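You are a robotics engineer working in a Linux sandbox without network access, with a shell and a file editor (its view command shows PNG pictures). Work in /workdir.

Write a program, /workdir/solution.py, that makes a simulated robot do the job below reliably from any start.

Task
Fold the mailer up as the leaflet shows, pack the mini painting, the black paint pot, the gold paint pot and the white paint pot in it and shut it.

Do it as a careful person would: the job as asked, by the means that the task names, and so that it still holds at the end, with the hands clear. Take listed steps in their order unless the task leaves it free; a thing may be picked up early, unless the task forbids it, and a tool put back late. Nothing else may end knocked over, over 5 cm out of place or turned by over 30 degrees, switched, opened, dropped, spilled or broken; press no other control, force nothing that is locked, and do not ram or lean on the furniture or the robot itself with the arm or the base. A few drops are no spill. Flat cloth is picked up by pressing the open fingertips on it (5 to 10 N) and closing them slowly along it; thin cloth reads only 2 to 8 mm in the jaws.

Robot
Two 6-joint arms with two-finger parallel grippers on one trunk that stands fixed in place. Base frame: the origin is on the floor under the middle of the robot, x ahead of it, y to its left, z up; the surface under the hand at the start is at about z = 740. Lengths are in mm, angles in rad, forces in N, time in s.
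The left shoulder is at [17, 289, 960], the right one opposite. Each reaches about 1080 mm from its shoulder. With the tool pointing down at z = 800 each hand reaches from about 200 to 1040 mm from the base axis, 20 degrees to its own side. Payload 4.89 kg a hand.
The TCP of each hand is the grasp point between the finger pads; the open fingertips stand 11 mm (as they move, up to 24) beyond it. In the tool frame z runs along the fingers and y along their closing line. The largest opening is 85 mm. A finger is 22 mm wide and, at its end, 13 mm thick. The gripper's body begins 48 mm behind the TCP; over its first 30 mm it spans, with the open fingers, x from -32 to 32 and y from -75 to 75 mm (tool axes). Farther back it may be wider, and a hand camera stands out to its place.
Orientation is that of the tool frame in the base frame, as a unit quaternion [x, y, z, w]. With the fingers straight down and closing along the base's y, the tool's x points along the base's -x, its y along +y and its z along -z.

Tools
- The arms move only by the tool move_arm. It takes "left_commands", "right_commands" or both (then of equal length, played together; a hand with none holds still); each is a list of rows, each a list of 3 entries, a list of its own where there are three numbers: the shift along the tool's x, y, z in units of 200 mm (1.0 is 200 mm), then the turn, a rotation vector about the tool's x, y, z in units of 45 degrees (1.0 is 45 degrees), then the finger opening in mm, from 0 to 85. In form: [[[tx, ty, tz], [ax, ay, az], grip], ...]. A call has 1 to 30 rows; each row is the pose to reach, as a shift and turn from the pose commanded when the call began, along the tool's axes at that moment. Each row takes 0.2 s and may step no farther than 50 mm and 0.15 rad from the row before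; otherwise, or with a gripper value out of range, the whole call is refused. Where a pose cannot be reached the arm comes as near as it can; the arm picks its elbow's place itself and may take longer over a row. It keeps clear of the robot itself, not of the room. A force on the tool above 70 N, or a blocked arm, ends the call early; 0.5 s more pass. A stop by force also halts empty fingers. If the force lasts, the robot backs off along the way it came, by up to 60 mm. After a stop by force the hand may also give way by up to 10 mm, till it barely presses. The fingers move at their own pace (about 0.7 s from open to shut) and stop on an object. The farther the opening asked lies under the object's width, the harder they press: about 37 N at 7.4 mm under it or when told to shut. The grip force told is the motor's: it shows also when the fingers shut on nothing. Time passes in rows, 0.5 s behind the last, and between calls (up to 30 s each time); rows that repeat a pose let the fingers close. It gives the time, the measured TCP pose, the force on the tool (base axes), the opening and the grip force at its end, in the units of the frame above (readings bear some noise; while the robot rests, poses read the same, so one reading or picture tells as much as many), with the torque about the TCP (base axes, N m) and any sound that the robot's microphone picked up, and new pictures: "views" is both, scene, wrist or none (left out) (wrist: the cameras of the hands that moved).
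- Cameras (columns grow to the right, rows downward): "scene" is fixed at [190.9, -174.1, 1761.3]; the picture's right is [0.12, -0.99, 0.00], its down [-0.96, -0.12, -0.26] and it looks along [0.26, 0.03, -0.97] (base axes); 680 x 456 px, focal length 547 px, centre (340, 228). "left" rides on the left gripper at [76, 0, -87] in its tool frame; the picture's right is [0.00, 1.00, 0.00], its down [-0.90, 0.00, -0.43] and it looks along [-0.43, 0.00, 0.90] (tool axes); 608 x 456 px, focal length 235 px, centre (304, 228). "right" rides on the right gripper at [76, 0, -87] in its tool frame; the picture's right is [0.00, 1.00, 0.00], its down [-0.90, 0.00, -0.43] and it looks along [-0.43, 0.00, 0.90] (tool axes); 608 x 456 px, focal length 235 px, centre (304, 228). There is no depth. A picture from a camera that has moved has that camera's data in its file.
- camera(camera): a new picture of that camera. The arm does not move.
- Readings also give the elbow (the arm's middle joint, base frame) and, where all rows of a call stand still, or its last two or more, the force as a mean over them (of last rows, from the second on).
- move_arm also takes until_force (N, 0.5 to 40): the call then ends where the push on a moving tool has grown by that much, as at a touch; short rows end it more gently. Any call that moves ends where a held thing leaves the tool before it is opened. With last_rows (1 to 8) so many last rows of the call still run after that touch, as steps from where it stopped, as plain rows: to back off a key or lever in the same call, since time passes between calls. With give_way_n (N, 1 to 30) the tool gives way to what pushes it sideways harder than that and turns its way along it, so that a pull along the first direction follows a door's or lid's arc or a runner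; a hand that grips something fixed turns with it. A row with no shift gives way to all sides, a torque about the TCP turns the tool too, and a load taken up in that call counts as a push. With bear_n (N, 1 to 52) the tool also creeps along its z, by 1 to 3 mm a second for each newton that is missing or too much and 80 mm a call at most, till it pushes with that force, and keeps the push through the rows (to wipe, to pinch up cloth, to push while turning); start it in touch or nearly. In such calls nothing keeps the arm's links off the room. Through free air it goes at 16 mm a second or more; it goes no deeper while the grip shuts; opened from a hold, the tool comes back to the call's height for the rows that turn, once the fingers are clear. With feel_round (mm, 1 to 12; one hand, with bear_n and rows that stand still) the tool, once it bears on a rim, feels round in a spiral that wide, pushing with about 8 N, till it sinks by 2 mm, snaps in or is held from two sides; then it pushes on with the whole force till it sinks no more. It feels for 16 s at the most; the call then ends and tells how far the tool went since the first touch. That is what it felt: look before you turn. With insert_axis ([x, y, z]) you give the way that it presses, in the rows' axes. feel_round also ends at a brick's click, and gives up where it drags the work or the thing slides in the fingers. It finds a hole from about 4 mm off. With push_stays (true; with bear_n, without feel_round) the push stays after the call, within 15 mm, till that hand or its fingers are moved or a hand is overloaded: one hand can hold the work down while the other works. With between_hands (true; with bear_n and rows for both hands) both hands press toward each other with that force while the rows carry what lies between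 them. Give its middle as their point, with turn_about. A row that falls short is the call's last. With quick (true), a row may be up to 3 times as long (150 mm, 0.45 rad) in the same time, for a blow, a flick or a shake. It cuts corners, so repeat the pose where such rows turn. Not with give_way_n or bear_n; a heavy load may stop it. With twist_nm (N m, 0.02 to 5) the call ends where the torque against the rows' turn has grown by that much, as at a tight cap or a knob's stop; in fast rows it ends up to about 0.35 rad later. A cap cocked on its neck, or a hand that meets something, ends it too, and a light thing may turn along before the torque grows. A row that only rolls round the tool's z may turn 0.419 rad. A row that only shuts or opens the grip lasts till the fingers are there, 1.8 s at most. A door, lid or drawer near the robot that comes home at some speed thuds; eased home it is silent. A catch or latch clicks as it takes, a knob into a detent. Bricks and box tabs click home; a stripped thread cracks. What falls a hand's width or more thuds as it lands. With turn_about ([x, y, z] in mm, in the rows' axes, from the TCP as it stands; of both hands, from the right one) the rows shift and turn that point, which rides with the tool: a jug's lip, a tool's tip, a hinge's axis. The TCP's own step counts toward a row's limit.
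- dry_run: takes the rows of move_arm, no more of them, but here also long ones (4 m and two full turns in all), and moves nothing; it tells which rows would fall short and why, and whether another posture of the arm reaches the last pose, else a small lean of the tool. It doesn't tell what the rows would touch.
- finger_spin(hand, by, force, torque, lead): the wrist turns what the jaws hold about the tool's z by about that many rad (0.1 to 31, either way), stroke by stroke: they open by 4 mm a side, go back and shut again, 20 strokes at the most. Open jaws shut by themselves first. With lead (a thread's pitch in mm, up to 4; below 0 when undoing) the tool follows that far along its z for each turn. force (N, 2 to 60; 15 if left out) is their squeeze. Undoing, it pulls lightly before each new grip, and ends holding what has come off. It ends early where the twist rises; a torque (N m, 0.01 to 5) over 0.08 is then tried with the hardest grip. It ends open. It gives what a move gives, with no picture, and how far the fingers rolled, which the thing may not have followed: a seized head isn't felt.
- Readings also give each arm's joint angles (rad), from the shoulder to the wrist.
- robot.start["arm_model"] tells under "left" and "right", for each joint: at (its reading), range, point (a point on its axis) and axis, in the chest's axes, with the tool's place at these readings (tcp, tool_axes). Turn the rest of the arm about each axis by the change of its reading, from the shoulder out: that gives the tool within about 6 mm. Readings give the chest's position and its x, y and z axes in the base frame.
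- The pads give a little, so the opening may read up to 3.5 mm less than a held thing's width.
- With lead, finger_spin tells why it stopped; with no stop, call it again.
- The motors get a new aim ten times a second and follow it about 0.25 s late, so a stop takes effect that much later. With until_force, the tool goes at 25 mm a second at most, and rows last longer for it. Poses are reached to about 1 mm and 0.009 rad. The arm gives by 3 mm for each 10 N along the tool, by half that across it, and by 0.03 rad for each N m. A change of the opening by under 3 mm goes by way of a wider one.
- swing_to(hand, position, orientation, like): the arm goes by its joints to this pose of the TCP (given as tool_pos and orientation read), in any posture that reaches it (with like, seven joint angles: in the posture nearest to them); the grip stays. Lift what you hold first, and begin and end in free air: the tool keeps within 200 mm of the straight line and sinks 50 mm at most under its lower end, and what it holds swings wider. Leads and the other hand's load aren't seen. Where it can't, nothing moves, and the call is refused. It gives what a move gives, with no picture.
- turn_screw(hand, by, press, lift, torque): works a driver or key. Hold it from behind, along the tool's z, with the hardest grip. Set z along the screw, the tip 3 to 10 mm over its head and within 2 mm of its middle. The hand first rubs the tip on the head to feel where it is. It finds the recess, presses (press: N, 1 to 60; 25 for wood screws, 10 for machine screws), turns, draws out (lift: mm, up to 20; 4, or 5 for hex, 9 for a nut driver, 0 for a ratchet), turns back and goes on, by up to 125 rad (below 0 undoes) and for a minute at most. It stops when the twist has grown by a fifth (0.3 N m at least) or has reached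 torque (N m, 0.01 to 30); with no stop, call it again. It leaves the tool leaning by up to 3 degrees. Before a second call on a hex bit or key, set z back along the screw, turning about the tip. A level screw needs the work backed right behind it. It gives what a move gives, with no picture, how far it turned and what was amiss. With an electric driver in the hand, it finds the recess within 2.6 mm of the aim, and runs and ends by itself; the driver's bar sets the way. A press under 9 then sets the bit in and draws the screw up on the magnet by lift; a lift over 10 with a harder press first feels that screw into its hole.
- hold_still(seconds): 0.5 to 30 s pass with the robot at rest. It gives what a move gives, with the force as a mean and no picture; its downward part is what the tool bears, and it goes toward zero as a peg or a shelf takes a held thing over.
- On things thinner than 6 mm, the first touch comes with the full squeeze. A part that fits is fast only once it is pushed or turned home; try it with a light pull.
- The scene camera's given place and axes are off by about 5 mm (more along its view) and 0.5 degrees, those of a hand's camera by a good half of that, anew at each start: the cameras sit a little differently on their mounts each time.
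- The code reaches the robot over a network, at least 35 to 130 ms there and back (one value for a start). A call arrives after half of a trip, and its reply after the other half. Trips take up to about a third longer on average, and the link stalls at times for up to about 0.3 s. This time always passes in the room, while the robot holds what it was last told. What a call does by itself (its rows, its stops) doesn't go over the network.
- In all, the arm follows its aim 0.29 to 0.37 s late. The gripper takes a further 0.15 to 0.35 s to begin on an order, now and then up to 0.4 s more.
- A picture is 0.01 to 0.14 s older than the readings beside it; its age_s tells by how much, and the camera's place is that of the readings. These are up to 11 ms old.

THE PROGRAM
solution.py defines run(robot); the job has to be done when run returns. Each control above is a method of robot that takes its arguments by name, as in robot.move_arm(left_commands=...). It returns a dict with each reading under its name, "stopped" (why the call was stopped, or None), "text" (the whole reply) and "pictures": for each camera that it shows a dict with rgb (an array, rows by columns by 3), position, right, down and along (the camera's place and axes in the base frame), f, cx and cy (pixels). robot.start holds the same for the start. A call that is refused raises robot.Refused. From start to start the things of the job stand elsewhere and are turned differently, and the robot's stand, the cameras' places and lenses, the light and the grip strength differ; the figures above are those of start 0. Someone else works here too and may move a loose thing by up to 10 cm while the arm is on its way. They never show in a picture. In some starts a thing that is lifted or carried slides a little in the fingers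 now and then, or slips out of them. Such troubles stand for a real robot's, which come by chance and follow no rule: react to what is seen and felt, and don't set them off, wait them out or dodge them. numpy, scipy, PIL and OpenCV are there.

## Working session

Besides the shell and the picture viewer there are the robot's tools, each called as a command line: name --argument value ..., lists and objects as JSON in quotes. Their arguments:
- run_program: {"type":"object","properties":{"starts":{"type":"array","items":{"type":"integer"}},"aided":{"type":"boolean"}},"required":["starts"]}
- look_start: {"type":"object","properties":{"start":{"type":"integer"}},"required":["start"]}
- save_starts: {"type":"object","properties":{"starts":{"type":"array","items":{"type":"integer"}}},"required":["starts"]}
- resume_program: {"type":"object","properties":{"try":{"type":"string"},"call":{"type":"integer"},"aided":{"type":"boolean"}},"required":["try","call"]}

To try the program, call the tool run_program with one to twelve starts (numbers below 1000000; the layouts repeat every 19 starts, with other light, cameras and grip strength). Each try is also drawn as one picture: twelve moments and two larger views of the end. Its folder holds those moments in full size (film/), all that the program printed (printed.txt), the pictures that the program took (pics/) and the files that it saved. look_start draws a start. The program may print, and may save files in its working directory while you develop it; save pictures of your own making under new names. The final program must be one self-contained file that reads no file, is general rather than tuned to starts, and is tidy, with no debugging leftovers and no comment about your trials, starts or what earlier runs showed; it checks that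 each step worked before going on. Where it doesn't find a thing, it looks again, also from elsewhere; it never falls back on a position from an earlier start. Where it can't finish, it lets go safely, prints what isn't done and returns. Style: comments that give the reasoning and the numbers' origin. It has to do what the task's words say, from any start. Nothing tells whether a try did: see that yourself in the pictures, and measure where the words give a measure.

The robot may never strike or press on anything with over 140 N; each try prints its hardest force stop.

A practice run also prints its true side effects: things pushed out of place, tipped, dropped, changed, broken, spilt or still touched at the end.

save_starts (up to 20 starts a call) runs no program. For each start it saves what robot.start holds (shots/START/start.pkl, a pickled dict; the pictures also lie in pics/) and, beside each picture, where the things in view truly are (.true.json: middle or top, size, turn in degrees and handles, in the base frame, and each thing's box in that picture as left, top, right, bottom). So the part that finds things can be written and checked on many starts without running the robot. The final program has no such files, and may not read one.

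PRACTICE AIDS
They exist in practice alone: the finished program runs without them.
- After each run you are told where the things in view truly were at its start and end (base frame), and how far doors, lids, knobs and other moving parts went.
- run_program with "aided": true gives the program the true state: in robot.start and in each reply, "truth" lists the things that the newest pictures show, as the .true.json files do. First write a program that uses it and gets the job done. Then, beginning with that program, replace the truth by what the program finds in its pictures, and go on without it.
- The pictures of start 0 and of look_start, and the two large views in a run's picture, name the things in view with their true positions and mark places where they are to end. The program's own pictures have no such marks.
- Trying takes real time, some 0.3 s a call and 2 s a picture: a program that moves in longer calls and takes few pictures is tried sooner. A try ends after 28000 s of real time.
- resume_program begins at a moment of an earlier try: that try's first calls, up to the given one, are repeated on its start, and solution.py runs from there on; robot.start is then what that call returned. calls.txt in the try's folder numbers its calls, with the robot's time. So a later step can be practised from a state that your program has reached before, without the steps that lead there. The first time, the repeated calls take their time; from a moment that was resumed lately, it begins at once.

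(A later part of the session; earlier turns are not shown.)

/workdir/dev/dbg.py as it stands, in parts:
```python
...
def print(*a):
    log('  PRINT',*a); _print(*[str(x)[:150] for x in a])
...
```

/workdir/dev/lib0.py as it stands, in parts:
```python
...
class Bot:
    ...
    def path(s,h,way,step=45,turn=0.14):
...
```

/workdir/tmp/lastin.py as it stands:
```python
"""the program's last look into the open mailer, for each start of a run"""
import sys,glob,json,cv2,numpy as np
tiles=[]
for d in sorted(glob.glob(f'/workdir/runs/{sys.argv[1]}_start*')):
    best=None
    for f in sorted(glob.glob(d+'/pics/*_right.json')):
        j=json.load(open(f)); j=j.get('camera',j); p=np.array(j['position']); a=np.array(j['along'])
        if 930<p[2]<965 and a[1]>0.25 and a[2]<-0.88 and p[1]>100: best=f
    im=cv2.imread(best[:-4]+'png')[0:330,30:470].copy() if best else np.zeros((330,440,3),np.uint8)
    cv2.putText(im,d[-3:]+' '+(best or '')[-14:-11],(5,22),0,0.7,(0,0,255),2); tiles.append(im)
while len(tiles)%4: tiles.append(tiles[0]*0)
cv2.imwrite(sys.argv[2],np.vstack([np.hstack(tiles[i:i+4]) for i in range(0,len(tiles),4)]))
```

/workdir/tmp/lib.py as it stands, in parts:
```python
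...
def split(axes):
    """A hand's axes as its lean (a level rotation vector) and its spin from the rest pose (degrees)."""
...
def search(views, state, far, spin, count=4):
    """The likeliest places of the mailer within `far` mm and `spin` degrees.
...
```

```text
truly, at the start (base frame, mm): mailer middle [463.0, 204.0, 741.0], turned -80.0 degrees; mini painting middle [501.0, -254.0, 754.0], turned -53.0 degrees; mailer inside top [467.0, 204.0, 743.0], turned -80.0 degrees; black paint pot middle [398.0, -208.0, 758.0], turned -65.0 degrees; gold paint pot middle [464.0, -165.0, 758.0], turned -56.0 degrees; white paint pot middle [529.0, -122.0, 758.0], turned -47.0 degrees; mailer back wall middle [541.0, 217.0, 741.0], turned to -0.0 degrees (shut 90.0, open 0.0); mailer lid middle [617.0, 229.0, 741.0], turned to -0.0 degrees (shut 90.0, open 0.0); mailer right back ear middle [558.0, 108.0, 741.0], turned to 0.0 degrees (shut 90.0, open 0.0); mailer right lid wing middle [634.0, 132.0, 741.0], turned to 0.0 degrees (shut 90.0, open 0.0); mailer left back ear middle [521.0, 325.0, 741.0], turned to 0.0 degrees (shut 90.0, open 0.0); mailer left lid wing middle [601.0, 328.0, 741.0], turned to 0.0 degrees (shut 90.0, open 0.0); mailer right outer wall middle [483.0, 87.0, 741.0], turned to -0.0 degrees (shut 90.0, open 0.0); mailer tuck flap middle [690.0, 242.0, 741.0], turned to -0.0 degrees (shut 90.0, open 0.0); mailer right wall top middle [488.0, 56.0, 741.0], turned to -0.0 degrees (shut 90.0, open 0.0); mailer left outer wall middle [443.0, 321.0, 741.0], turned to -0.0 degrees (shut 90.0, open 0.0)
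truly, at the end (base frame, mm): mailer left wall top middle [499.0, 425.0, 796.0], turned to 92.4 degrees (shut 90.0, open 0.0); mailer right wall top middle [501.0, 249.0, 797.0], turned to 90.1 degrees (shut 90.0, open 0.0); mailer left lid wing middle [502.0, 416.0, 774.0], turned to 91.9 degrees (shut 90.0, open 0.0); mailer right lid wing middle [503.0, 258.0, 774.0], turned to 92.3 degrees (shut 90.0, open 0.0); mailer left outer wall middle [499.0, 428.0, 769.0], turned to 89.5 degrees (shut 90.0, open 0.0); mailer right outer wall middle [501.0, 246.0, 769.0], turned to 89.5 degrees (shut 90.0, open 0.0); mailer right inner wall middle [501.0, 253.0, 770.0], turned to 89.2 degrees (shut 90.0, open 0.0); mailer left inner wall middle [500.0, 421.0, 770.0], turned to 86.8 degrees (shut 90.0, open 0.0); mailer lid middle [503.0, 337.0, 794.0], turned to 93.6 degrees (shut 90.0, open 0.0); mailer front wall middle [449.0, 336.0, 769.0], turned to 91.4 degrees (shut 90.0, open 0.0); mailer tuck flap middle [452.0, 337.0, 768.0], turned to 85.7 degrees (shut 90.0, open 0.0); mailer back wall middle [552.0, 337.0, 769.0], turned to 89.1 degrees (shut 90.0, open 0.0)
truly, parts that move: mailer back wall turns from 90 (shut) to 0 (open) degrees: -0 at the start, -0 to 148.5 on the way, 89.1 at the end; mailer lid turns from 90 (shut) to 0 (open) degrees: -0 at the start, -0.1 to 93.6 on the way, 93.6 at the end; mailer right back ear turns from 90 (shut) to 0 (open) degrees: 0 at the start, -12.7 to 164.4 on the way, 89.4 at the end; mailer right lid wing turns from 90 (shut) to 0 (open) degrees: 0 at the start, 0 to 157 on the way, 92.3 at the end; mailer left back ear turns from 90 (shut) to 0 (open) degrees: 0 at the start, -28.9 to 164.9 on the way, 89.4 at the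 end; mailer left lid wing turns from 90 (shut) to 0 (open) degrees: 0 at the start, 0 to 156.5 on the way, 91.9 at the end; mailer right outer wall turns from 90 (shut) to 0 (open) degrees: -0 at the start, -0 to 90.8 on the way, 89.5 at the end; mailer tuck flap turns from 90 (shut) to 0 (open) degrees: -0 at the start, -0 to 114.6 on the way, 85.7 at the end
Setback: the white paint pot is not in the fingers.
The mailer is folded, packed and shut.

start 175: the program ran to its end; ended at 807 s after 398 calls; force stops 0; side effects: none; picture: runs/071_start175/film.png
truly, at the start (base frame, mm): mailer middle [423.0, 306.0, 741.0], turned -108.0 degrees; mini painting middle [483.0, -173.0, 754.0], turned 169.0 degrees; mailer inside top [426.0, 305.0, 743.0], turned -108.0 degrees; black paint pot middle [590.0, -139.0, 758.0], turned 157.0 degrees; gold paint pot middle [570.0, -215.0, 758.0], turned 166.0 degrees; white paint pot middle [550.0, -290.0, 758.0], turned 175.0 degrees; mailer tuck flap middle [641.0, 234.0, 741.0], turned to -0.0 degrees (shut 90.0, open 0.0); mailer lid middle [571.0, 257.0, 741.0], turned to -0.0 degrees (shut 90.0, open 0.0); mailer left lid wing middle [603.0, 351.0, 741.0], turned to 0.0 degrees (shut 90.0, open 0.0); mailer leaflet middle [788.0, -50.0, 873.0], turned -92.0 degrees; small goods board middle [521.0, -204.0, 743.0], turned 165.0 degrees; mailer right lid wing middle [540.0, 162.0, 741.0], turned to 0.0 degrees (shut 90.0, open 0.0); mailer back wall middle [498.0, 281.0, 741.0], turned to -0.0 degrees (shut 90.0, open 0.0); mailer left back ear middle [531.0, 386.0, 741.0], turned to 0.0 degrees (shut 90.0, open 0.0); mailer right back ear middle [462.0, 177.0, 741.0], turned to 0.0 degrees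 (shut 90.0, open 0.0); mailer left outer wall middle [460.0, 418.0, 741.0], turned to -0.0 degrees (shut 90.0, open 0.0)
truly, at the end (base frame, mm): mailer right wall top middle [515.0, 252.0, 797.0], turned to 88.1 degrees (shut 90.0, open 0.0); mailer left wall top middle [516.0, 427.0, 797.0], turned to 88.1 degrees (shut 90.0, open 0.0); mailer right lid wing middle [518.0, 260.0, 774.0], turned to 91.9 degrees (shut 90.0, open 0.0); mailer left lid wing middle [519.0, 418.0, 774.0], turned to 91.5 degrees (shut 90.0, open 0.0); mailer right outer wall middle [515.0, 248.0, 769.0], turned to 89.5 degrees (shut 90.0, open 0.0); mailer left outer wall middle [516.0, 430.0, 769.0], turned to 89.5 degrees (shut 90.0, open 0.0); mailer right inner wall middle [515.0, 255.0, 770.0], turned to 91.2 degrees (shut 90.0, open 0.0); mailer left inner wall middle [516.0, 423.0, 770.0], turned to 91.2 degrees (shut 90.0, open 0.0); mailer lid middle [518.0, 339.0, 794.0], turned to 93.5 degrees (shut 90.0, open 0.0); mailer front wall middle [465.0, 339.0, 769.0], turned to 91.4 degrees (shut 90.0, open 0.0); mailer tuck flap middle [468.0, 339.0, 768.0], turned to 85.9 degrees (shut 90.0, open 0.0); mailer back wall middle [568.0, 339.0, 769.0], turned to 89.2 degrees (shut 90.0, open 0.0); mailer leaflet middle [788.0, -50.0, 873.0], turned -92.0 degrees
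truly, parts that move: mailer tuck flap turns from 90 (shut) to 0 (open) degrees: -0 at the start, -0 to 118.3 on the way, 85.9 at the end; mailer lid turns from 90 (shut) to 0 (open) degrees: -0 at the start, -0 to 93.5 on the way, 93.5 at the end; mailer left lid wing turns from 90 (shut) to 0 (open) degrees: 0 at the start, 0 to 155.7 on the way, 91.5 at the end; mailer right lid wing turns from 90 (shut) to 0 (open) degrees: 0 at the start, 0 to 157.1 on the way, 91.9 at the end; mailer back wall turns from 90 (shut) to 0 (open) degrees: -0 at the start, -0.1 to 148.3 on the way, 89.2 at the end; mailer left back ear turns from 90 (shut) to 0 (open) degrees: 0 at the start, -28.1 to 163.9 on the way, 89.4 at the end; mailer right back ear turns from 90 (shut) to 0 (open) degrees: 0 at the start, -28.1 to 164 on the way, 89.6 at the end; mailer left outer wall turns from 90 (shut) to 0 (open) degrees: -0 at the start, -0.2 to 90.8 on the way, 89.5 at the end
The mailer is folded, packed and shut.

start 176: the program ran to its end; ended at 822 s after 409 calls; force stops 0; side effects: none; picture: runs/071_start176/film.png
truly, at the start (base frame, mm): mailer middle [538.0, 280.0, 741.0], turned -94.0 degrees; mini painting middle [596.0, -216.0, 754.0], turned -137.0 degrees; mailer inside top [542.0, 280.0, 743.0], turned -94.0 degrees; black paint pot middle [633.0, -110.0, 758.0], turned -149.0 degrees; gold paint pot middle [682.0, -171.0, 758.0], turned -140.0 degrees; white paint pot middle [731.0, -232.0, 758.0], turned -131.0 degrees; mailer lid middle [694.0, 270.0, 741.0], turned to -0.0 degrees (shut 90.0, open 0.0); mailer back wall middle [617.0, 275.0, 741.0], turned to -0.0 degrees (shut 90.0, open 0.0); mailer left lid wing middle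 [701.0, 369.0, 741.0], turned to 0.0 degrees (shut 90.0, open 0.0); mailer tuck flap middle [767.0, 266.0, 741.0], turned to -0.0 degrees (shut 90.0, open 0.0); mailer left back ear middle [622.0, 385.0, 741.0], turned to 0.0 degrees (shut 90.0, open 0.0); small goods board middle [644.0, -204.0, 743.0], turned -141.0 degrees; mailer right lid wing middle [688.0, 171.0, 741.0], turned to 0.0 degrees (shut 90.0, open 0.0); mailer right back ear middle [608.0, 166.0, 741.0], turned to 0.0 degrees (shut 90.0, open 0.0); mailer left outer wall middle [545.0, 398.0, 741.0], turned to -0.0 degrees (shut 90.0, open 0.0); mailer left wall top middle [547.0, 429.0, 741.0], turned to -0.0 degrees (shut 90.0, open 0.0)
truly, at the end (base frame, mm): mailer right wall top middle [548.0, 244.0, 797.0], turned to 80.2 degrees (shut 90.0, open 0.0); mailer left wall top middle [553.0, 420.0, 797.0], turned to 80.5 degrees (shut 90.0, open 0.0); mailer right lid wing middle [550.0, 253.0, 774.0], turned to 92.4 degrees (shut 90.0, open 0.0); mailer left lid wing middle [555.0, 411.0, 774.0], turned to 92.8 degrees (shut 90.0, open 0.0); mailer right outer wall middle [547.0, 241.0, 769.0], turned to 89.6 degrees (shut 90.0, open 0.0); mailer right inner wall middle [548.0, 248.0, 771.0], turned to 99.0 degrees (shut 90.0, open 0.0); mailer left outer wall middle [553.0, 423.0, 769.0], turned to 89.6 degrees (shut 90.0, open 0.0); mailer left inner wall middle [553.0, 416.0, 771.0], turned to 98.7 degrees (shut 90.0, open 0.0); mailer lid middle [552.0, 332.0, 794.0], turned to 93.4 degrees (shut 90.0, open 0.0); mailer front wall middle [499.0, 334.0, 769.0], turned to 91.4 degrees (shut 90.0, open 0.0); mailer tuck flap middle [502.0, 334.0, 768.0], turned to 85.9 degrees (shut 90.0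, open 0.0); mailer back wall middle [602.0, 331.0, 769.0], turned to 89.2 degrees (shut 90.0, open 0.0)
truly, parts that move: mailer lid turns from 90 (shut) to 0 (open) degrees: -0 at the start, -0 to 93.4 on the way, 93.4 at the end; mailer back wall turns from 90 (shut) to 0 (open) degrees: -0 at the start, -0 to 148.6 on the way, 89.2 at the end; mailer left lid wing turns from 90 (shut) to 0 (open) degrees: 0 at the start, 0 to 157.8 on the way, 92.8 at the end; mailer tuck flap turns from 90 (shut) to 0 (open) degrees: -0 at the start, -0 to 116.1 on the way, 85.9 at the end; mailer left back ear turns from 90 (shut) to 0 (open) degrees: 0 at the start, -29.1 to 165.4 on the way, 89.4 at the end; mailer right lid wing turns from 90 (shut) to 0 (open) degrees: 0 at the start, 0 to 156.7 on the way, 92.4 at the end; mailer right back ear turns from 90 (shut) to 0 (open) degrees: 0 at the start, -12.8 to 162 on the way, 89.4 at the end; mailer left outer wall turns from 90 (shut) to 0 (open) degrees: -0 at the start, -0.2 to 90.7 on the way, 89.6 at the end
Setback: the white paint pot has moved.
The mailer is folded, packed and shut.
```

```bash
cd /workdir && python3 tmp/lastin.py 071 tmp/in.png; for d in runs/067_start1{48,49,50,51,52,53,54,55,56,57,59} runs/068_start16{0,1,2,3,4}; do echo "== $(basename $d): $(grep -E 'SOUND| [lr]t=' $d/log.txt | grep -v 'SEE' | sed -E 's/ \|.*//; s/(mail|mini|blac|gold|whit)@\[[^]]*\][-0-9]*t[0-9]+//g' | awk '{s=""; if($1=="SOUND"){s="CLICK#"$2} else {for(i=1;i<=NF;i++) if($i ~ /^[lr]t=/) s=s" "$i; split($3,a,":"); s=a[1]":"s}; printf "%s; ", s}' | sed -E 's/roll_in: [lr]t=[0-7]?[0-9]; //g' | cut -c1-420)"; done
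```

```text
== 067_start148: raise_back: lt=2; lift_side: lt=6; lift_side: lt=1; roll_in: lt=80; roll_in: lt=93; roll_in: lt=87; CLICK#154; roll_in: lt=81; lift_side: rt=6; lift_side: rt=1; roll_in: rt=80; roll_in: rt=95; roll_in: rt=88; let_go: rt=74; CLICK#189; seat_tabs: lt=87 rt=86; 
== 067_start149: raise_back: lt=2; lift_side: lt=6; lift_side: lt=1; roll_in: lt=83; roll_in: lt=92; roll_in: lt=88; lift_side: lt=76 rt=6; lift_side: rt=1; roll_in: rt=85; CLICK#187; seat_tabs: lt=82 rt=80; 
== 067_start150: raise_back: lt=2; lift_side: lt=6; lift_side: lt=1; roll_in: lt=81; roll_in: lt=94; roll_in: lt=96; CLICK#155; roll_in: lt=81; lift_side: rt=6; lift_side: rt=1; roll_in: rt=96; roll_in: rt=90; CLICK#190; seat_tabs: lt=85 rt=84; 
== 067_start151: raise_back: lt=2; lift_side: lt=7; lift_side: lt=1; roll_in: lt=80; roll_in: lt=94; roll_in: lt=97; roll_in: lt=84; lift_side: rt=6; lift_side: rt=1; look: lt=73; roll_in: rt=81; roll_in: rt=96; CLICK#178; roll_in: rt=81; CLICK#188; seat_tabs: lt=86 rt=86; 
== 067_start152: raise_back: lt=2; lift_side: lt=6; lift_side: lt=1; roll_in: lt=81; roll_in: lt=95; roll_in: lt=97; roll_in: lt=92; lift_side: rt=6; lift_side: rt=1; roll_in: rt=81; roll_in: rt=96; roll_in: rt=90; let_go: lt=73; CLICK#188; seat_tabs: lt=83 rt=82; 
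== 067_start153: raise_back: lt=2; lift_side: lt=6; lift_side: lt=1; roll_in: lt=88; lift_side: rt=7; lift_side: rt=1; roll_in: rt=86; CLICK#191; seat_tabs: lt=82 rt=82; 
== 067_start154: raise_back: lt=2; lift_side: lt=6; lift_side: lt=1; roll_in: lt=80; roll_in: lt=94; CLICK#155; roll_in: lt=80; lift_side: rt=7; lift_side: rt=1; roll_in: rt=82; roll_in: rt=94; CLICK#182; seat_tabs: lt=90 rt=88; 
== 067_start155: raise_back: lt=2; lift_side: lt=6; lift_side: lt=1; roll_in: lt=80; roll_in: lt=90; roll_in: lt=92; lift_side: rt=6; lift_side: rt=1; roll_in: rt=81; roll_in: rt=92; roll_in: rt=90; CLICK#191; seat_tabs: lt=81 rt=82; 
== 067_start156: raise_back: lt=2; lift_side: lt=7; lift_side: lt=1; roll_in: lt=80; roll_in: lt=94; roll_in: lt=97; roll_in: lt=95; roll_in: lt=82; look: lt=79; CLICK#163; lift_side: rt=6; lift_side: lt=80; lift_side: rt=1; roll_in: rt=80; roll_in: rt=97; roll_in: rt=90; CLICK#180; seat_tabs: lt=91 rt=87; 
== 067_start157: raise_back: lt=2; lift_side: lt=7; lift_side: lt=1; roll_in: lt=80; roll_in: lt=93; roll_in: lt=94; roll_in: lt=92; let_go: lt=78; lift_side: lt=80; CLICK#163; lift_side: rt=6; lift_side: rt=1; roll_in: rt=81; roll_in: rt=95; roll_in: rt=93; let_go: rt=75; CLICK#186; seat_tabs: lt=85 rt=83; 
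== 067_start159: raise_back: lt=2; lift_side: lt=6; lift_side: lt=1; roll_in: lt=82; roll_in: lt=94; roll_in: lt=96; roll_in: lt=93; CLICK#154; lift_side: rt=7; lift_side: rt=1; roll_in: rt=80; roll_in: rt=96; roll_in: rt=81; let_go: rt=76; CLICK#190; seat_tabs: lt=91 rt=87; 
== 068_start160: raise_back: lt=2; lift_side: lt=6; lift_side: lt=1; roll_in: lt=80; roll_in: lt=91; let_go: lt=78; lift_side: lt=80; CLICK#179; lift_side: rt=7; lift_side: rt=1; roll_in: rt=80; roll_in: rt=92; CLICK#210; seat_tabs: lt=84 rt=83; 
== 068_start161: raise_back: lt=2; lift_side: lt=7; lift_side: lt=1; roll_in: lt=96; roll_in: lt=98; roll_in: lt=92; CLICK#171; roll_in: lt=81; lift_side: rt=6; lift_side: rt=1; roll_in: rt=80; roll_in: rt=98; roll_in: rt=92; CLICK#210; seat_tabs: lt=83 rt=87; 
== 068_start162: raise_back: lt=2; lift_side: lt=6; lift_side: lt=1; roll_in: lt=81; roll_in: lt=90; roll_in: lt=92; roll_in: lt=86; CLICK#171; roll_in: lt=81; lift_side: rt=6; lift_side: rt=1; roll_in: rt=81; roll_in: rt=93; CLICK#212; seat_tabs: rt=81; 
== 068_start163: raise_back: lt=2; lift_side: lt=7; lift_side: lt=1; roll_in: lt=94; roll_in: lt=96; roll_in: lt=89; lift_side: rt=7; lift_side: lt=72; lift_side: rt=1; roll_in: rt=80; roll_in: rt=96; roll_in: rt=91; let_go: rt=75; arrive: lt=74; CLICK#210; seat_tabs: lt=81 rt=81; 
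== 068_start164: lift_side: lt=6; lift_side: lt=1; roll_in: lt=82; roll_in: lt=94; roll_in: lt=97; roll_in: lt=95; CLICK#172; roll_in: lt=81; lift_side: rt=7; lift_side: rt=1; roll_in: rt=81; roll_in: rt=96; roll_in: rt=93; roll_in: rt=80; let_go: rt=75; CLICK#211; seat_tabs: lt=85 rt=84; 
```

View /workdir/tmp/in.png

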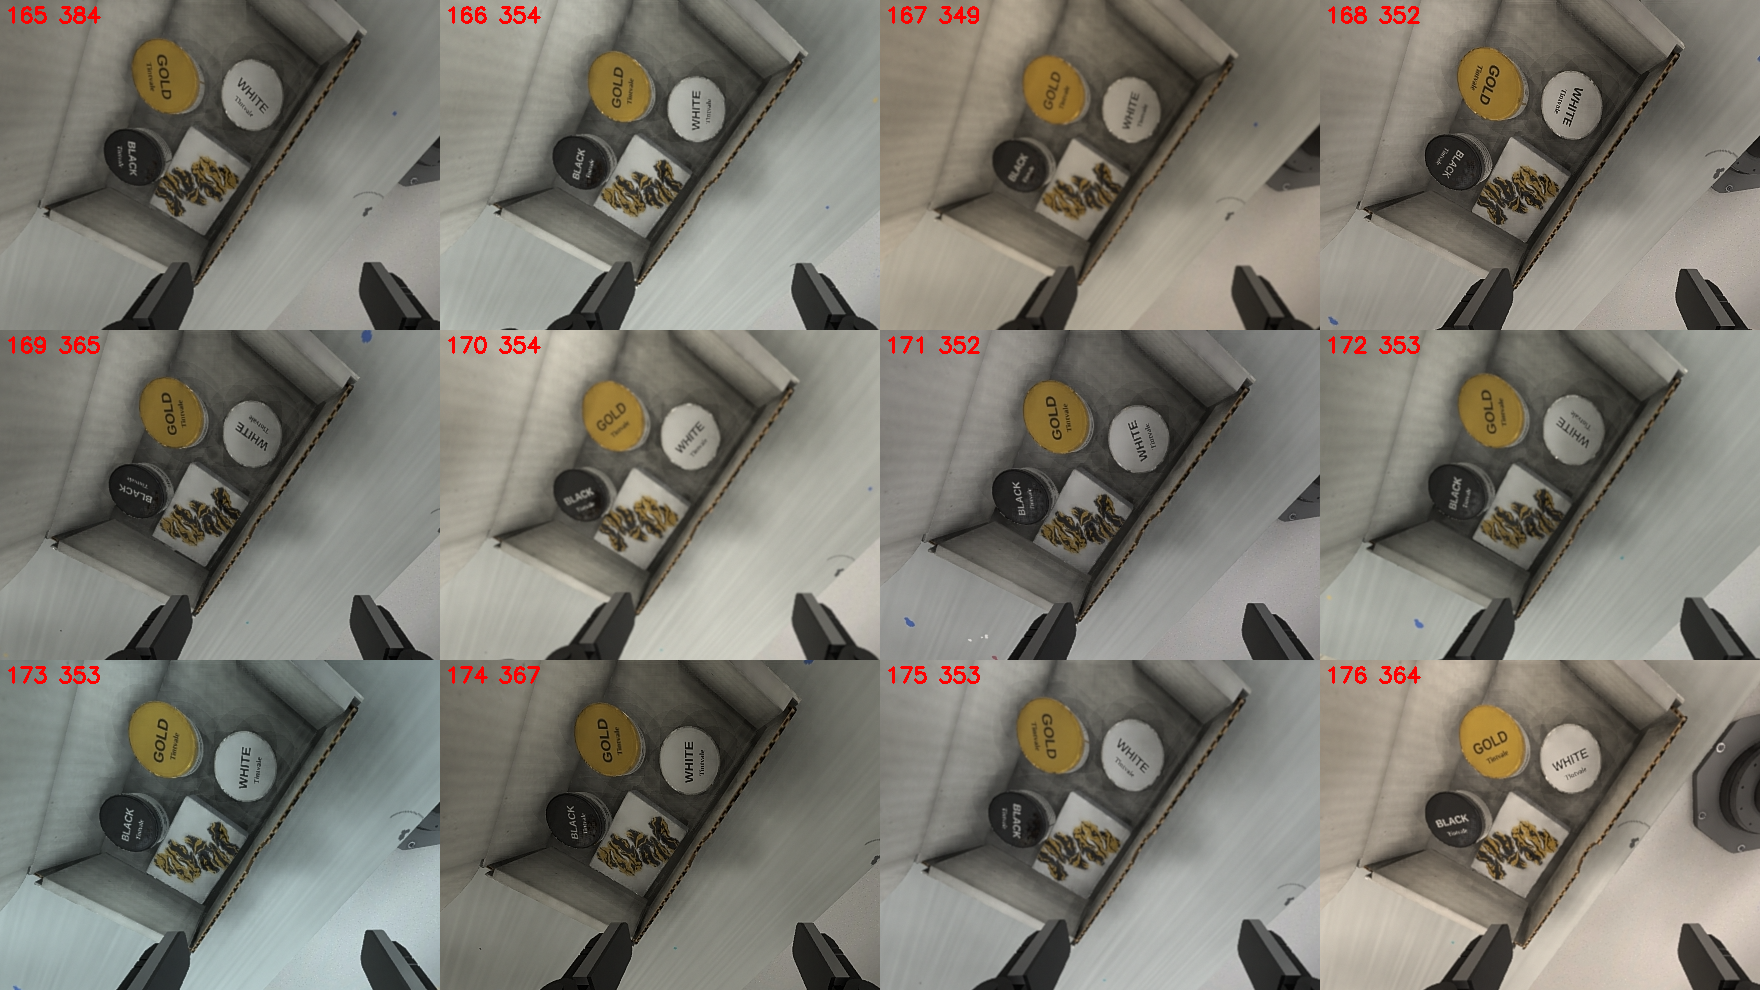

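```bash
cd /workdir && ls runs/071_start176/pics | grep png | tr '\n' ' ' | cut -c1-2500; ls runs/071_start176/film; grep -n "hold_still" runs/071_start176/calls.txt
```

```text
000_left.png 000_right.png 000_scene.png 002_left.png 003_right.png 004_scene.png 007_left.png 008_right.png 011_left.png 012_right.png 014_left.png 015_right.png 018_left.png 019_right.png 039_left.png 040_right.png 044_left.png 045_right.png 057_left.png 058_right.png 061_left.png 062_right.png 079_left.png 080_right.png 083_left.png 084_right.png 100_left.png 101_right.png 105_left.png 106_right.png 115_left.png 116_right.png 130_left.png 131_right.png 135_left.png 136_right.png 140_left.png 141_right.png 159_left.png 160_right.png 173_left.png 174_right.png 192_left.png 193_right.png 201_left.png 202_right.png 222_left.png 223_right.png 228_left.png 229_right.png 231_scene.png 232_right.png 234_scene.png 235_right.png 238_right.png 240_right.png 244_left.png 245_right.png 256_left.png 257_right.png 265_left.png 266_right.png 270_right.png 272_right.png 277_left.png 278_right.png 288_left.png 289_right.png 297_left.png 298_right.png 302_right.png 304_right.png 309_left.png 310_right.png 320_left.png 321_right.png 326_right.png 328_right.png 331_left.png 332_right.png 335_right.png 337_right.png 341_left.png 342_right.png 353_left.png 354_right.png 357_left.png 358_right.png 360_left.png 361_right.png 363_left.png 364_right.png 368_left.png 369_right.png 371_left.png 372_right.png 387_left.png 388_right.png 390_left.png 391_right.png 406_left.png 407_right.png 409_left.png 410_right.png 442_left.png 443_right.png 445_left.png 446_right.png 452_left.png 453_right.png 
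00_0s.png
01_55s.png
02_84s.png
03_128s.png
04_163s.png
05_210s.png
06_262s.png
07_328s.png
08_411s.png
09_547s.png
10_676s.png
11_822s.png
27:27 83.8 s hold_still
77:77 181.5 s hold_still
99:99 231.0 s hold_still
103:103 247.3 s hold_still
124:124 292.0 s hold_still
128:128 308.3 s hold_still
340:340 705.4 s hold_still
358:358 741.6 s hold_still
405:405 817.7 s hold_still
```

View /workdir/runs/071_start176/film.png

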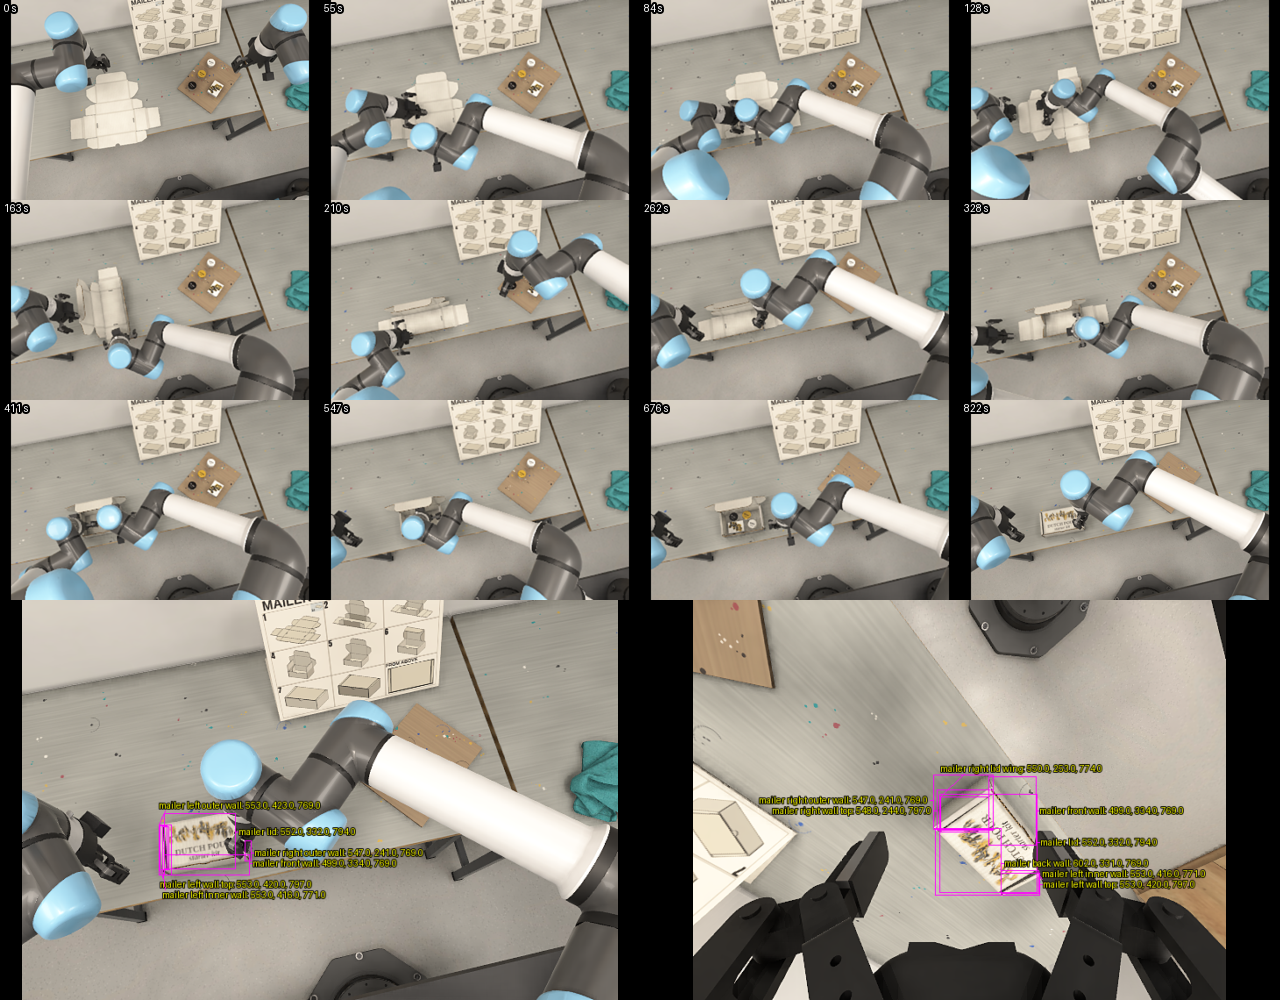

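```bash
cd /workdir && python3 - <<'EOF'
import cv2,numpy as np
n=['202_right','223_right','229_right','257_right','266_right','289_right','298_right','321_right','354_right']
ims=[]
for k in n:
    im=cv2.imread(f'runs/071_start176/pics/{k}.png'); cv2.putText(im,k,(5,20),0,0.7,(0,0,255),2); ims.append(im)
cv2.imwrite('tmp/a.png',np.vstack([np.hstack(ims[i:i+3]) for i in (0,3,6)]))
EOF
```

```text
(no output)
```

View /workdir/tmp/a.png

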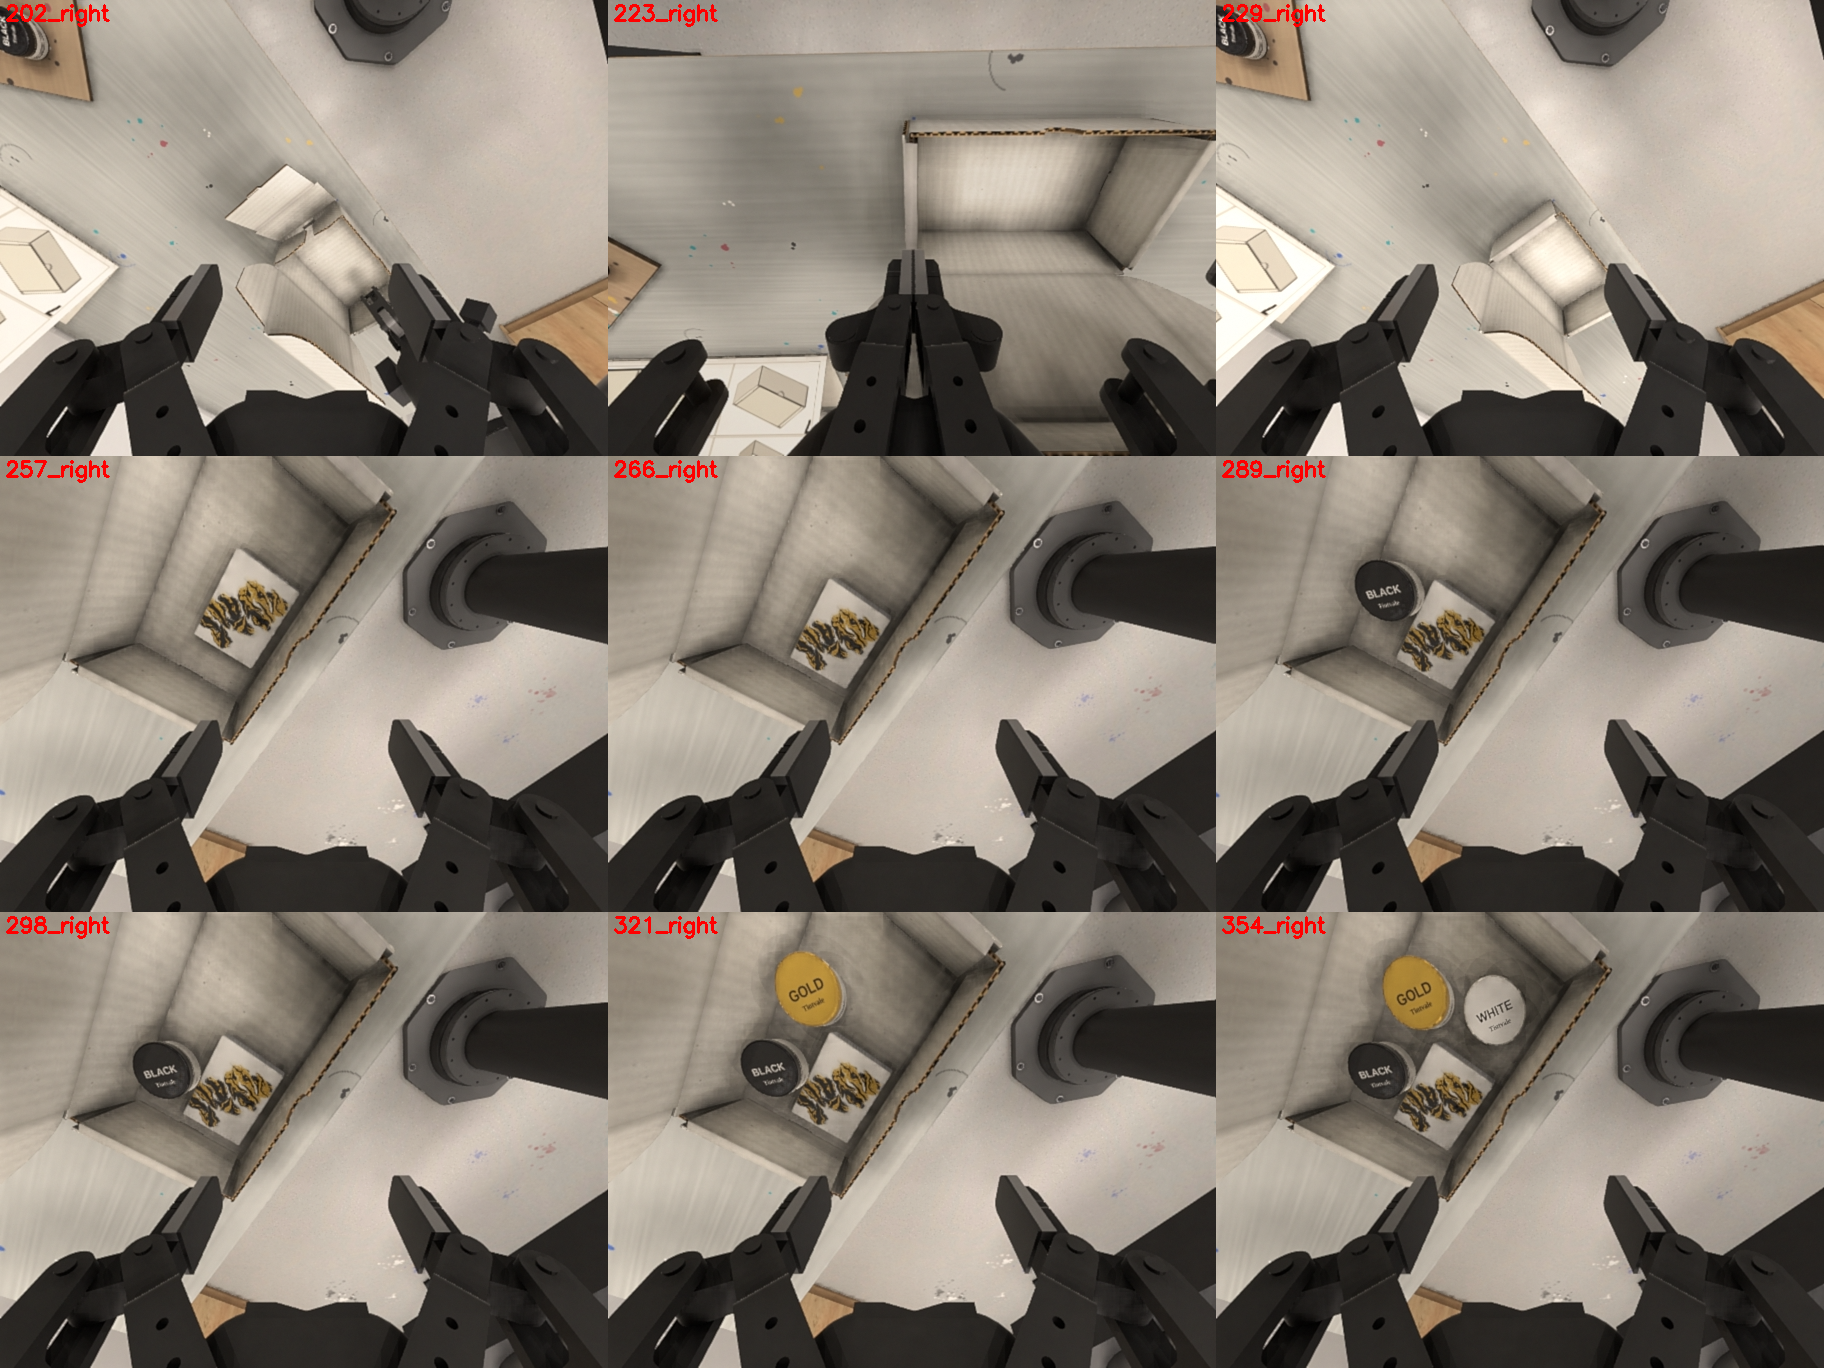

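```bash
cd /workdir && ls runs/071_start165/pics | grep png | tr '\n' ' ' | cut -c330-900; echo; python3 - <<'EOF'
import cv2,numpy as np,glob,re,os
fs=sorted(f for f in glob.glob('runs/071_start165/pics/*.png') if 155<=int(os.path.basename(f)[:3])<=262 and 'scene' not in f)
print([os.path.basename(f) for f in fs])
ims=[]
for f in fs[:20]:
    im=cv2.imread(f)[60:400,90:520]; cv2.putText(im,os.path.basename(f)[:-4],(5,20),0,0.7,(0,0,255),2); ims.append(im)
while len(ims)%4: ims.append(ims[0]*0)
cv2.imwrite('tmp/a.png',np.vstack([np.hstack(ims[i:i+4]) for i in range(0,len(ims),4)]))
EOF
```

```text
left.png 084_right.png 100_left.png 101_right.png 105_left.png 106_right.png 115_left.png 116_right.png 130_left.png 131_right.png 136_left.png 137_right.png 140_left.png 141_right.png 159_left.png 160_right.png 173_left.png 174_right.png 192_left.png 193_right.png 195_left.png 196_right.png 199_left.png 200_right.png 222_left.png 223_right.png 232_left.png 233_right.png 252_left.png 253_right.png 258_left.png 259_right.png 261_scene.png 262_right.png 264_scene.png 265_right.png 268_right.png 270_right.png 274_left.png 275_right.png 286_left.png 287_right.png 295_l

['159_left.png', '160_right.png', '173_left.png', '174_right.png', '192_left.png', '193_right.png', '195_left.png', '196_right.png', '199_left.png', '200_right.png', '222_left.png', '223_right.png', '232_left.png', '233_right.png', '252_left.png', '253_right.png', '258_left.png', '259_right.png', '262_right.png']
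```

View /workdir/tmp/a.png

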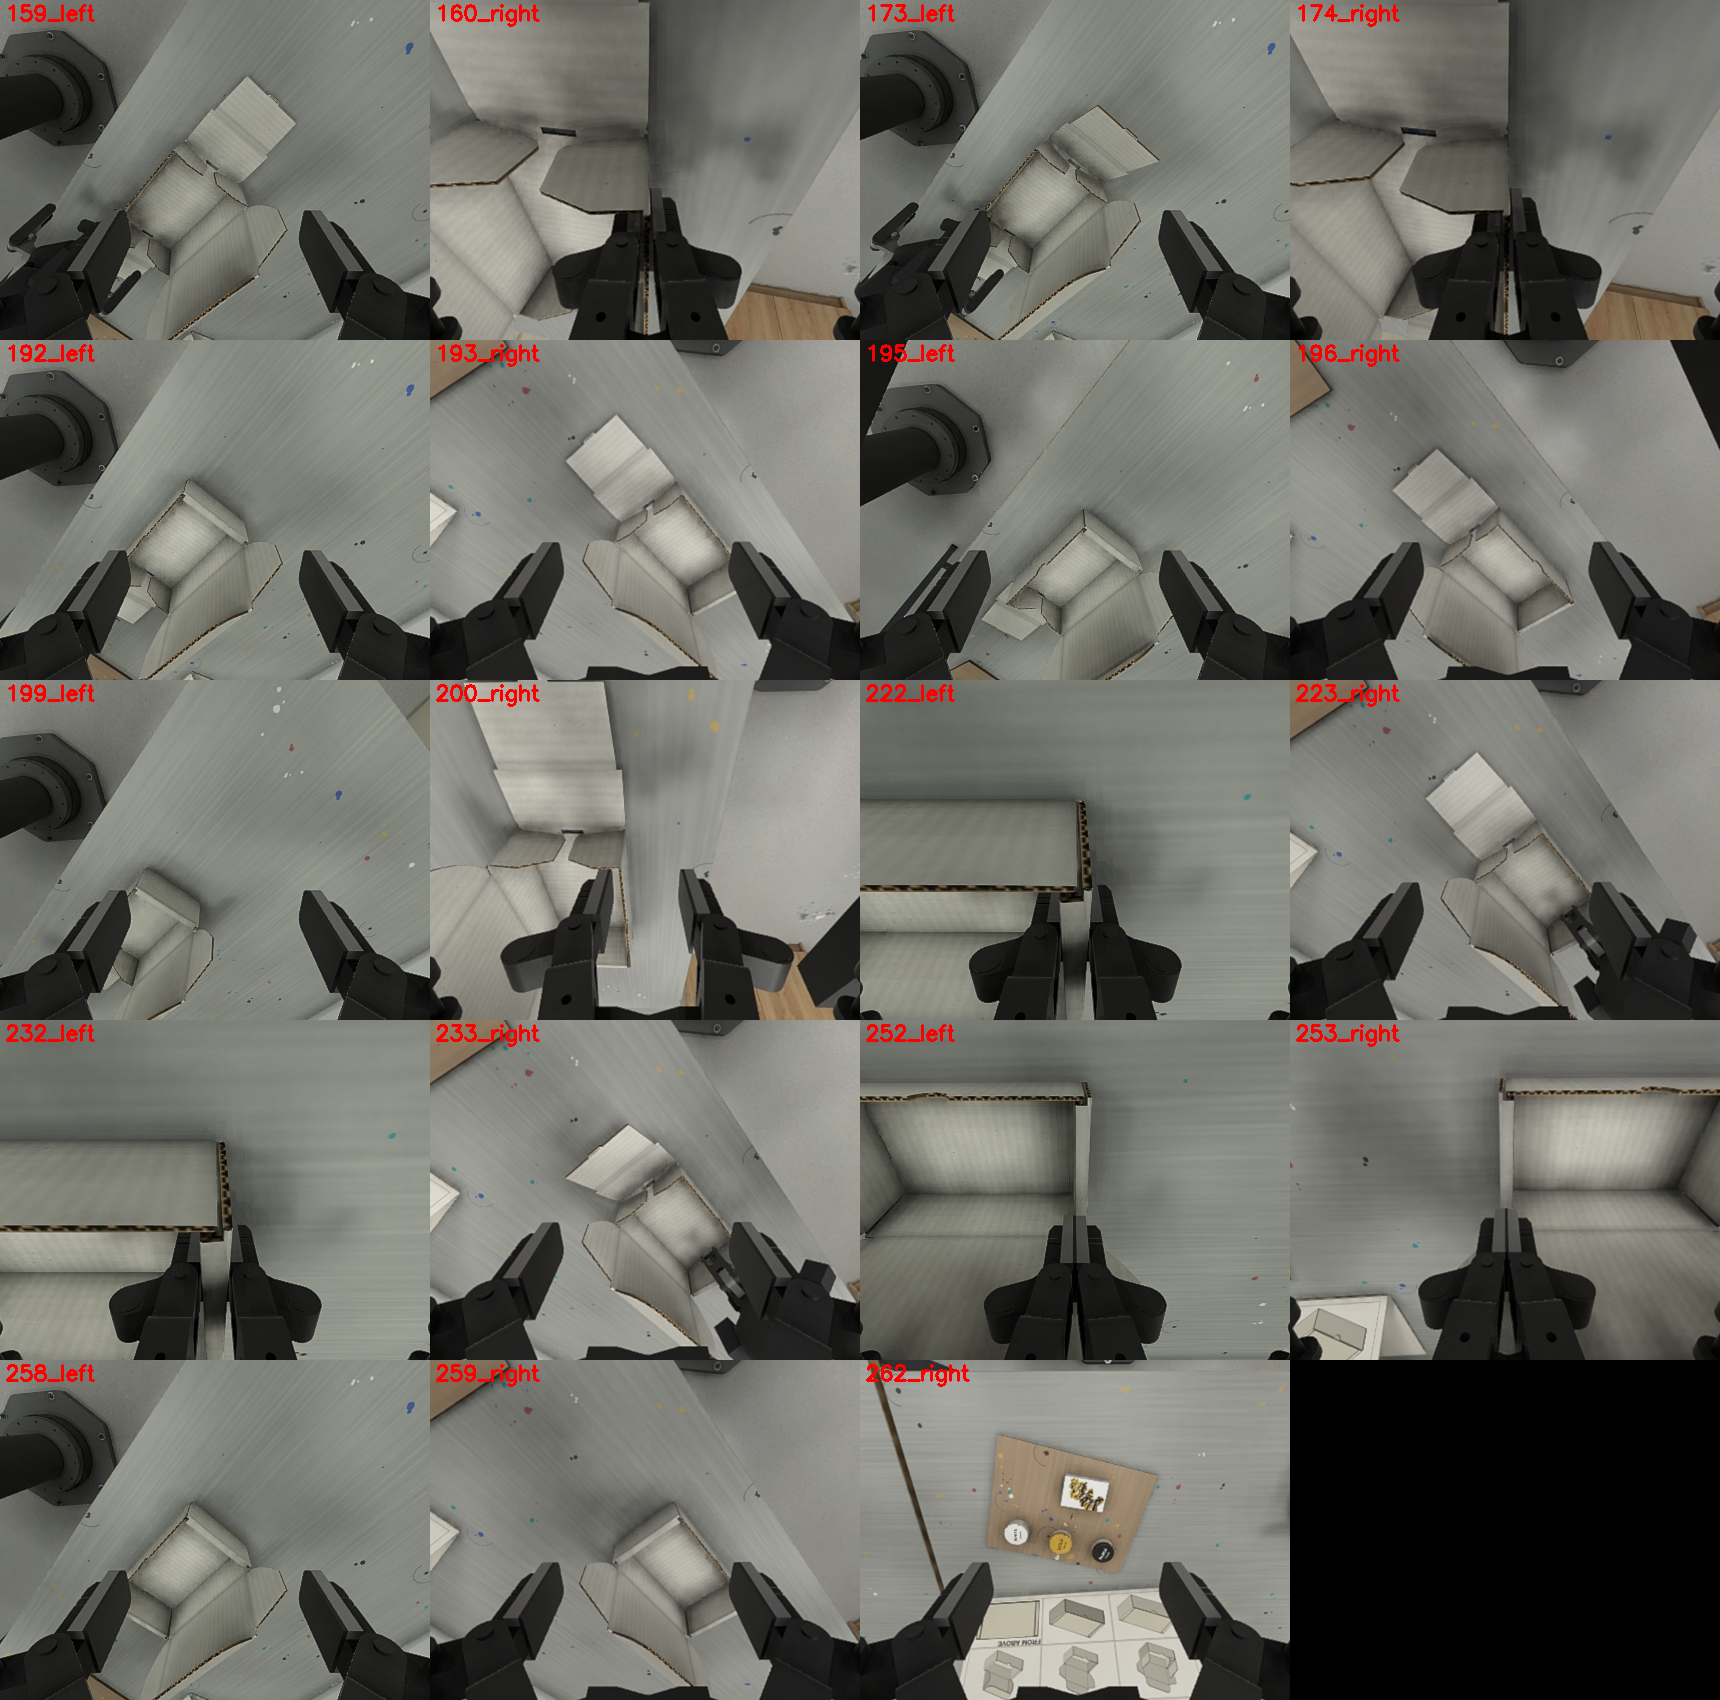

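```bash
cd /workdir && python3 - <<'EOF'
import glob,re
vals=[]
for f in sorted(glob.glob('runs/0[56]*/log.txt')):
    L=open(f).read().splitlines()
    for i,l in enumerate(L):
        if 'roll_in:' in l and not any('roll_in:' in x for x in L[i+1:i+4] if x[0].isdigit()):
            m=re.search(r' g([\d.]+)',l)
            if m: vals.append((float(m.group(1)),f.split('/')[1],l.split('|')[1][:2]))
vals.sort(); print(len(vals),vals[:8],vals[-8:])
import numpy as np; print(np.percentile([v[0] for v in vals],[5,25,50,75,95]))
EOF
sed -n 176,194p runs/071_start165/calls.txt | tr '\n' ';'; echo; ls runs/071_start165/pics | grep "^1[789]"; grep -h -B9 -A3 "inner wall did not" runs/0[456]*/log.txt | cut -c1-170 | head -40
```

```text
111 [(8.9, '054_start118', ' r'), (8.9, '068_start162', ' l'), (9.0, '054_start122', ' r'), (9.0, '059_start125', ' l'), (9.0, '059_start133', ' r'), (9.0, '067_start157', ' r'), (9.0, '068_start158', ' r'), (9.0, '068_start163', ' l')] [(9.7, '050_start101', ' r'), (9.7, '050_start110', ' r'), (9.8, '050_start101', ' l'), (9.8, '050_start103', ' l'), (9.8, '068_start161', ' r'), (9.8, '068_start163', ' r'), (9.9, '059_start134', ' l'), (16.2, '054_start115', ' l')]
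[9.   9.2  9.3  9.5  9.75]
176 404.4 s move_arm;177 406.9 s move_arm;178 409.1 s move_arm;179 410.3 s move_arm;180 411.4 s move_arm;181 413.3 s move_arm;182 415.4 s move_arm;183 416.3 s move_arm;184 418.4 s move_arm;185 419.9 s move_arm;186 421.3 s move_arm;187 424.7 s move_arm;188 425.7 s swing_to;189 425.7 s camera;190 425.9 s camera;191 429.9 s move_arm;192 431.1 s move_arm;193 432.4 s move_arm;194 433.6 s move_arm;
173_left.json
173_left.png
174_right.json
174_right.png
192_left.json
192_left.png
193_right.json
193_right.png
195_left.json
195_left.png
196_right.json
196_right.png
199_left.json
199_left.png
329s #148 roll_in:1157  | l[-240  -14   49] g43.5
332s #149 roll_in:1158 lo=90 lt=5 li=4 | l[-122  -14  101] g43.1
334s #150 roll_in:1159 lt=80 li=11 | l[-71 -15  59] g43.1
337s #151 roll_in:1160 lfe=96 lbe=95 lt=98 li=38 | l[-72  -4  20] g43.9 F[-2  1  2]
339s #152 roll_in:1163 li=50 | l[-77  -3  18] g33.5 F[-3 -1  2]
341s #153 roll_in:1163 lfe=91 lbe=90 lt=95 li=66 | l[-83  -3  17] g23.7 F[-2 -1  1]
343s #154 roll_in:1163 lt=85 li=80 | l[-85  -3  17] g20.4 F[ 1 -2  6]
344s #155 roll_in:1163 lt=77 li=93 | l[-87  -3  17] g16.8 F[ 3 -3 14]
346s #156 roll_in:1164 lt=74 li=96 | l[-87  -3  17] g16.2 F[ 0 -2 14]
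  PRINT Setback: the inner wall did not come down beside the outer one.
348s #157 withdraw:836 lt=79 li=100 | l[-87  -3  18] g30.3 F[-2  0  0]
350s #158 withdraw:838  | l[-87 -15  92] g30.3
351s #159 withdraw:836  | r[ 55 -51  24] g29.9
```

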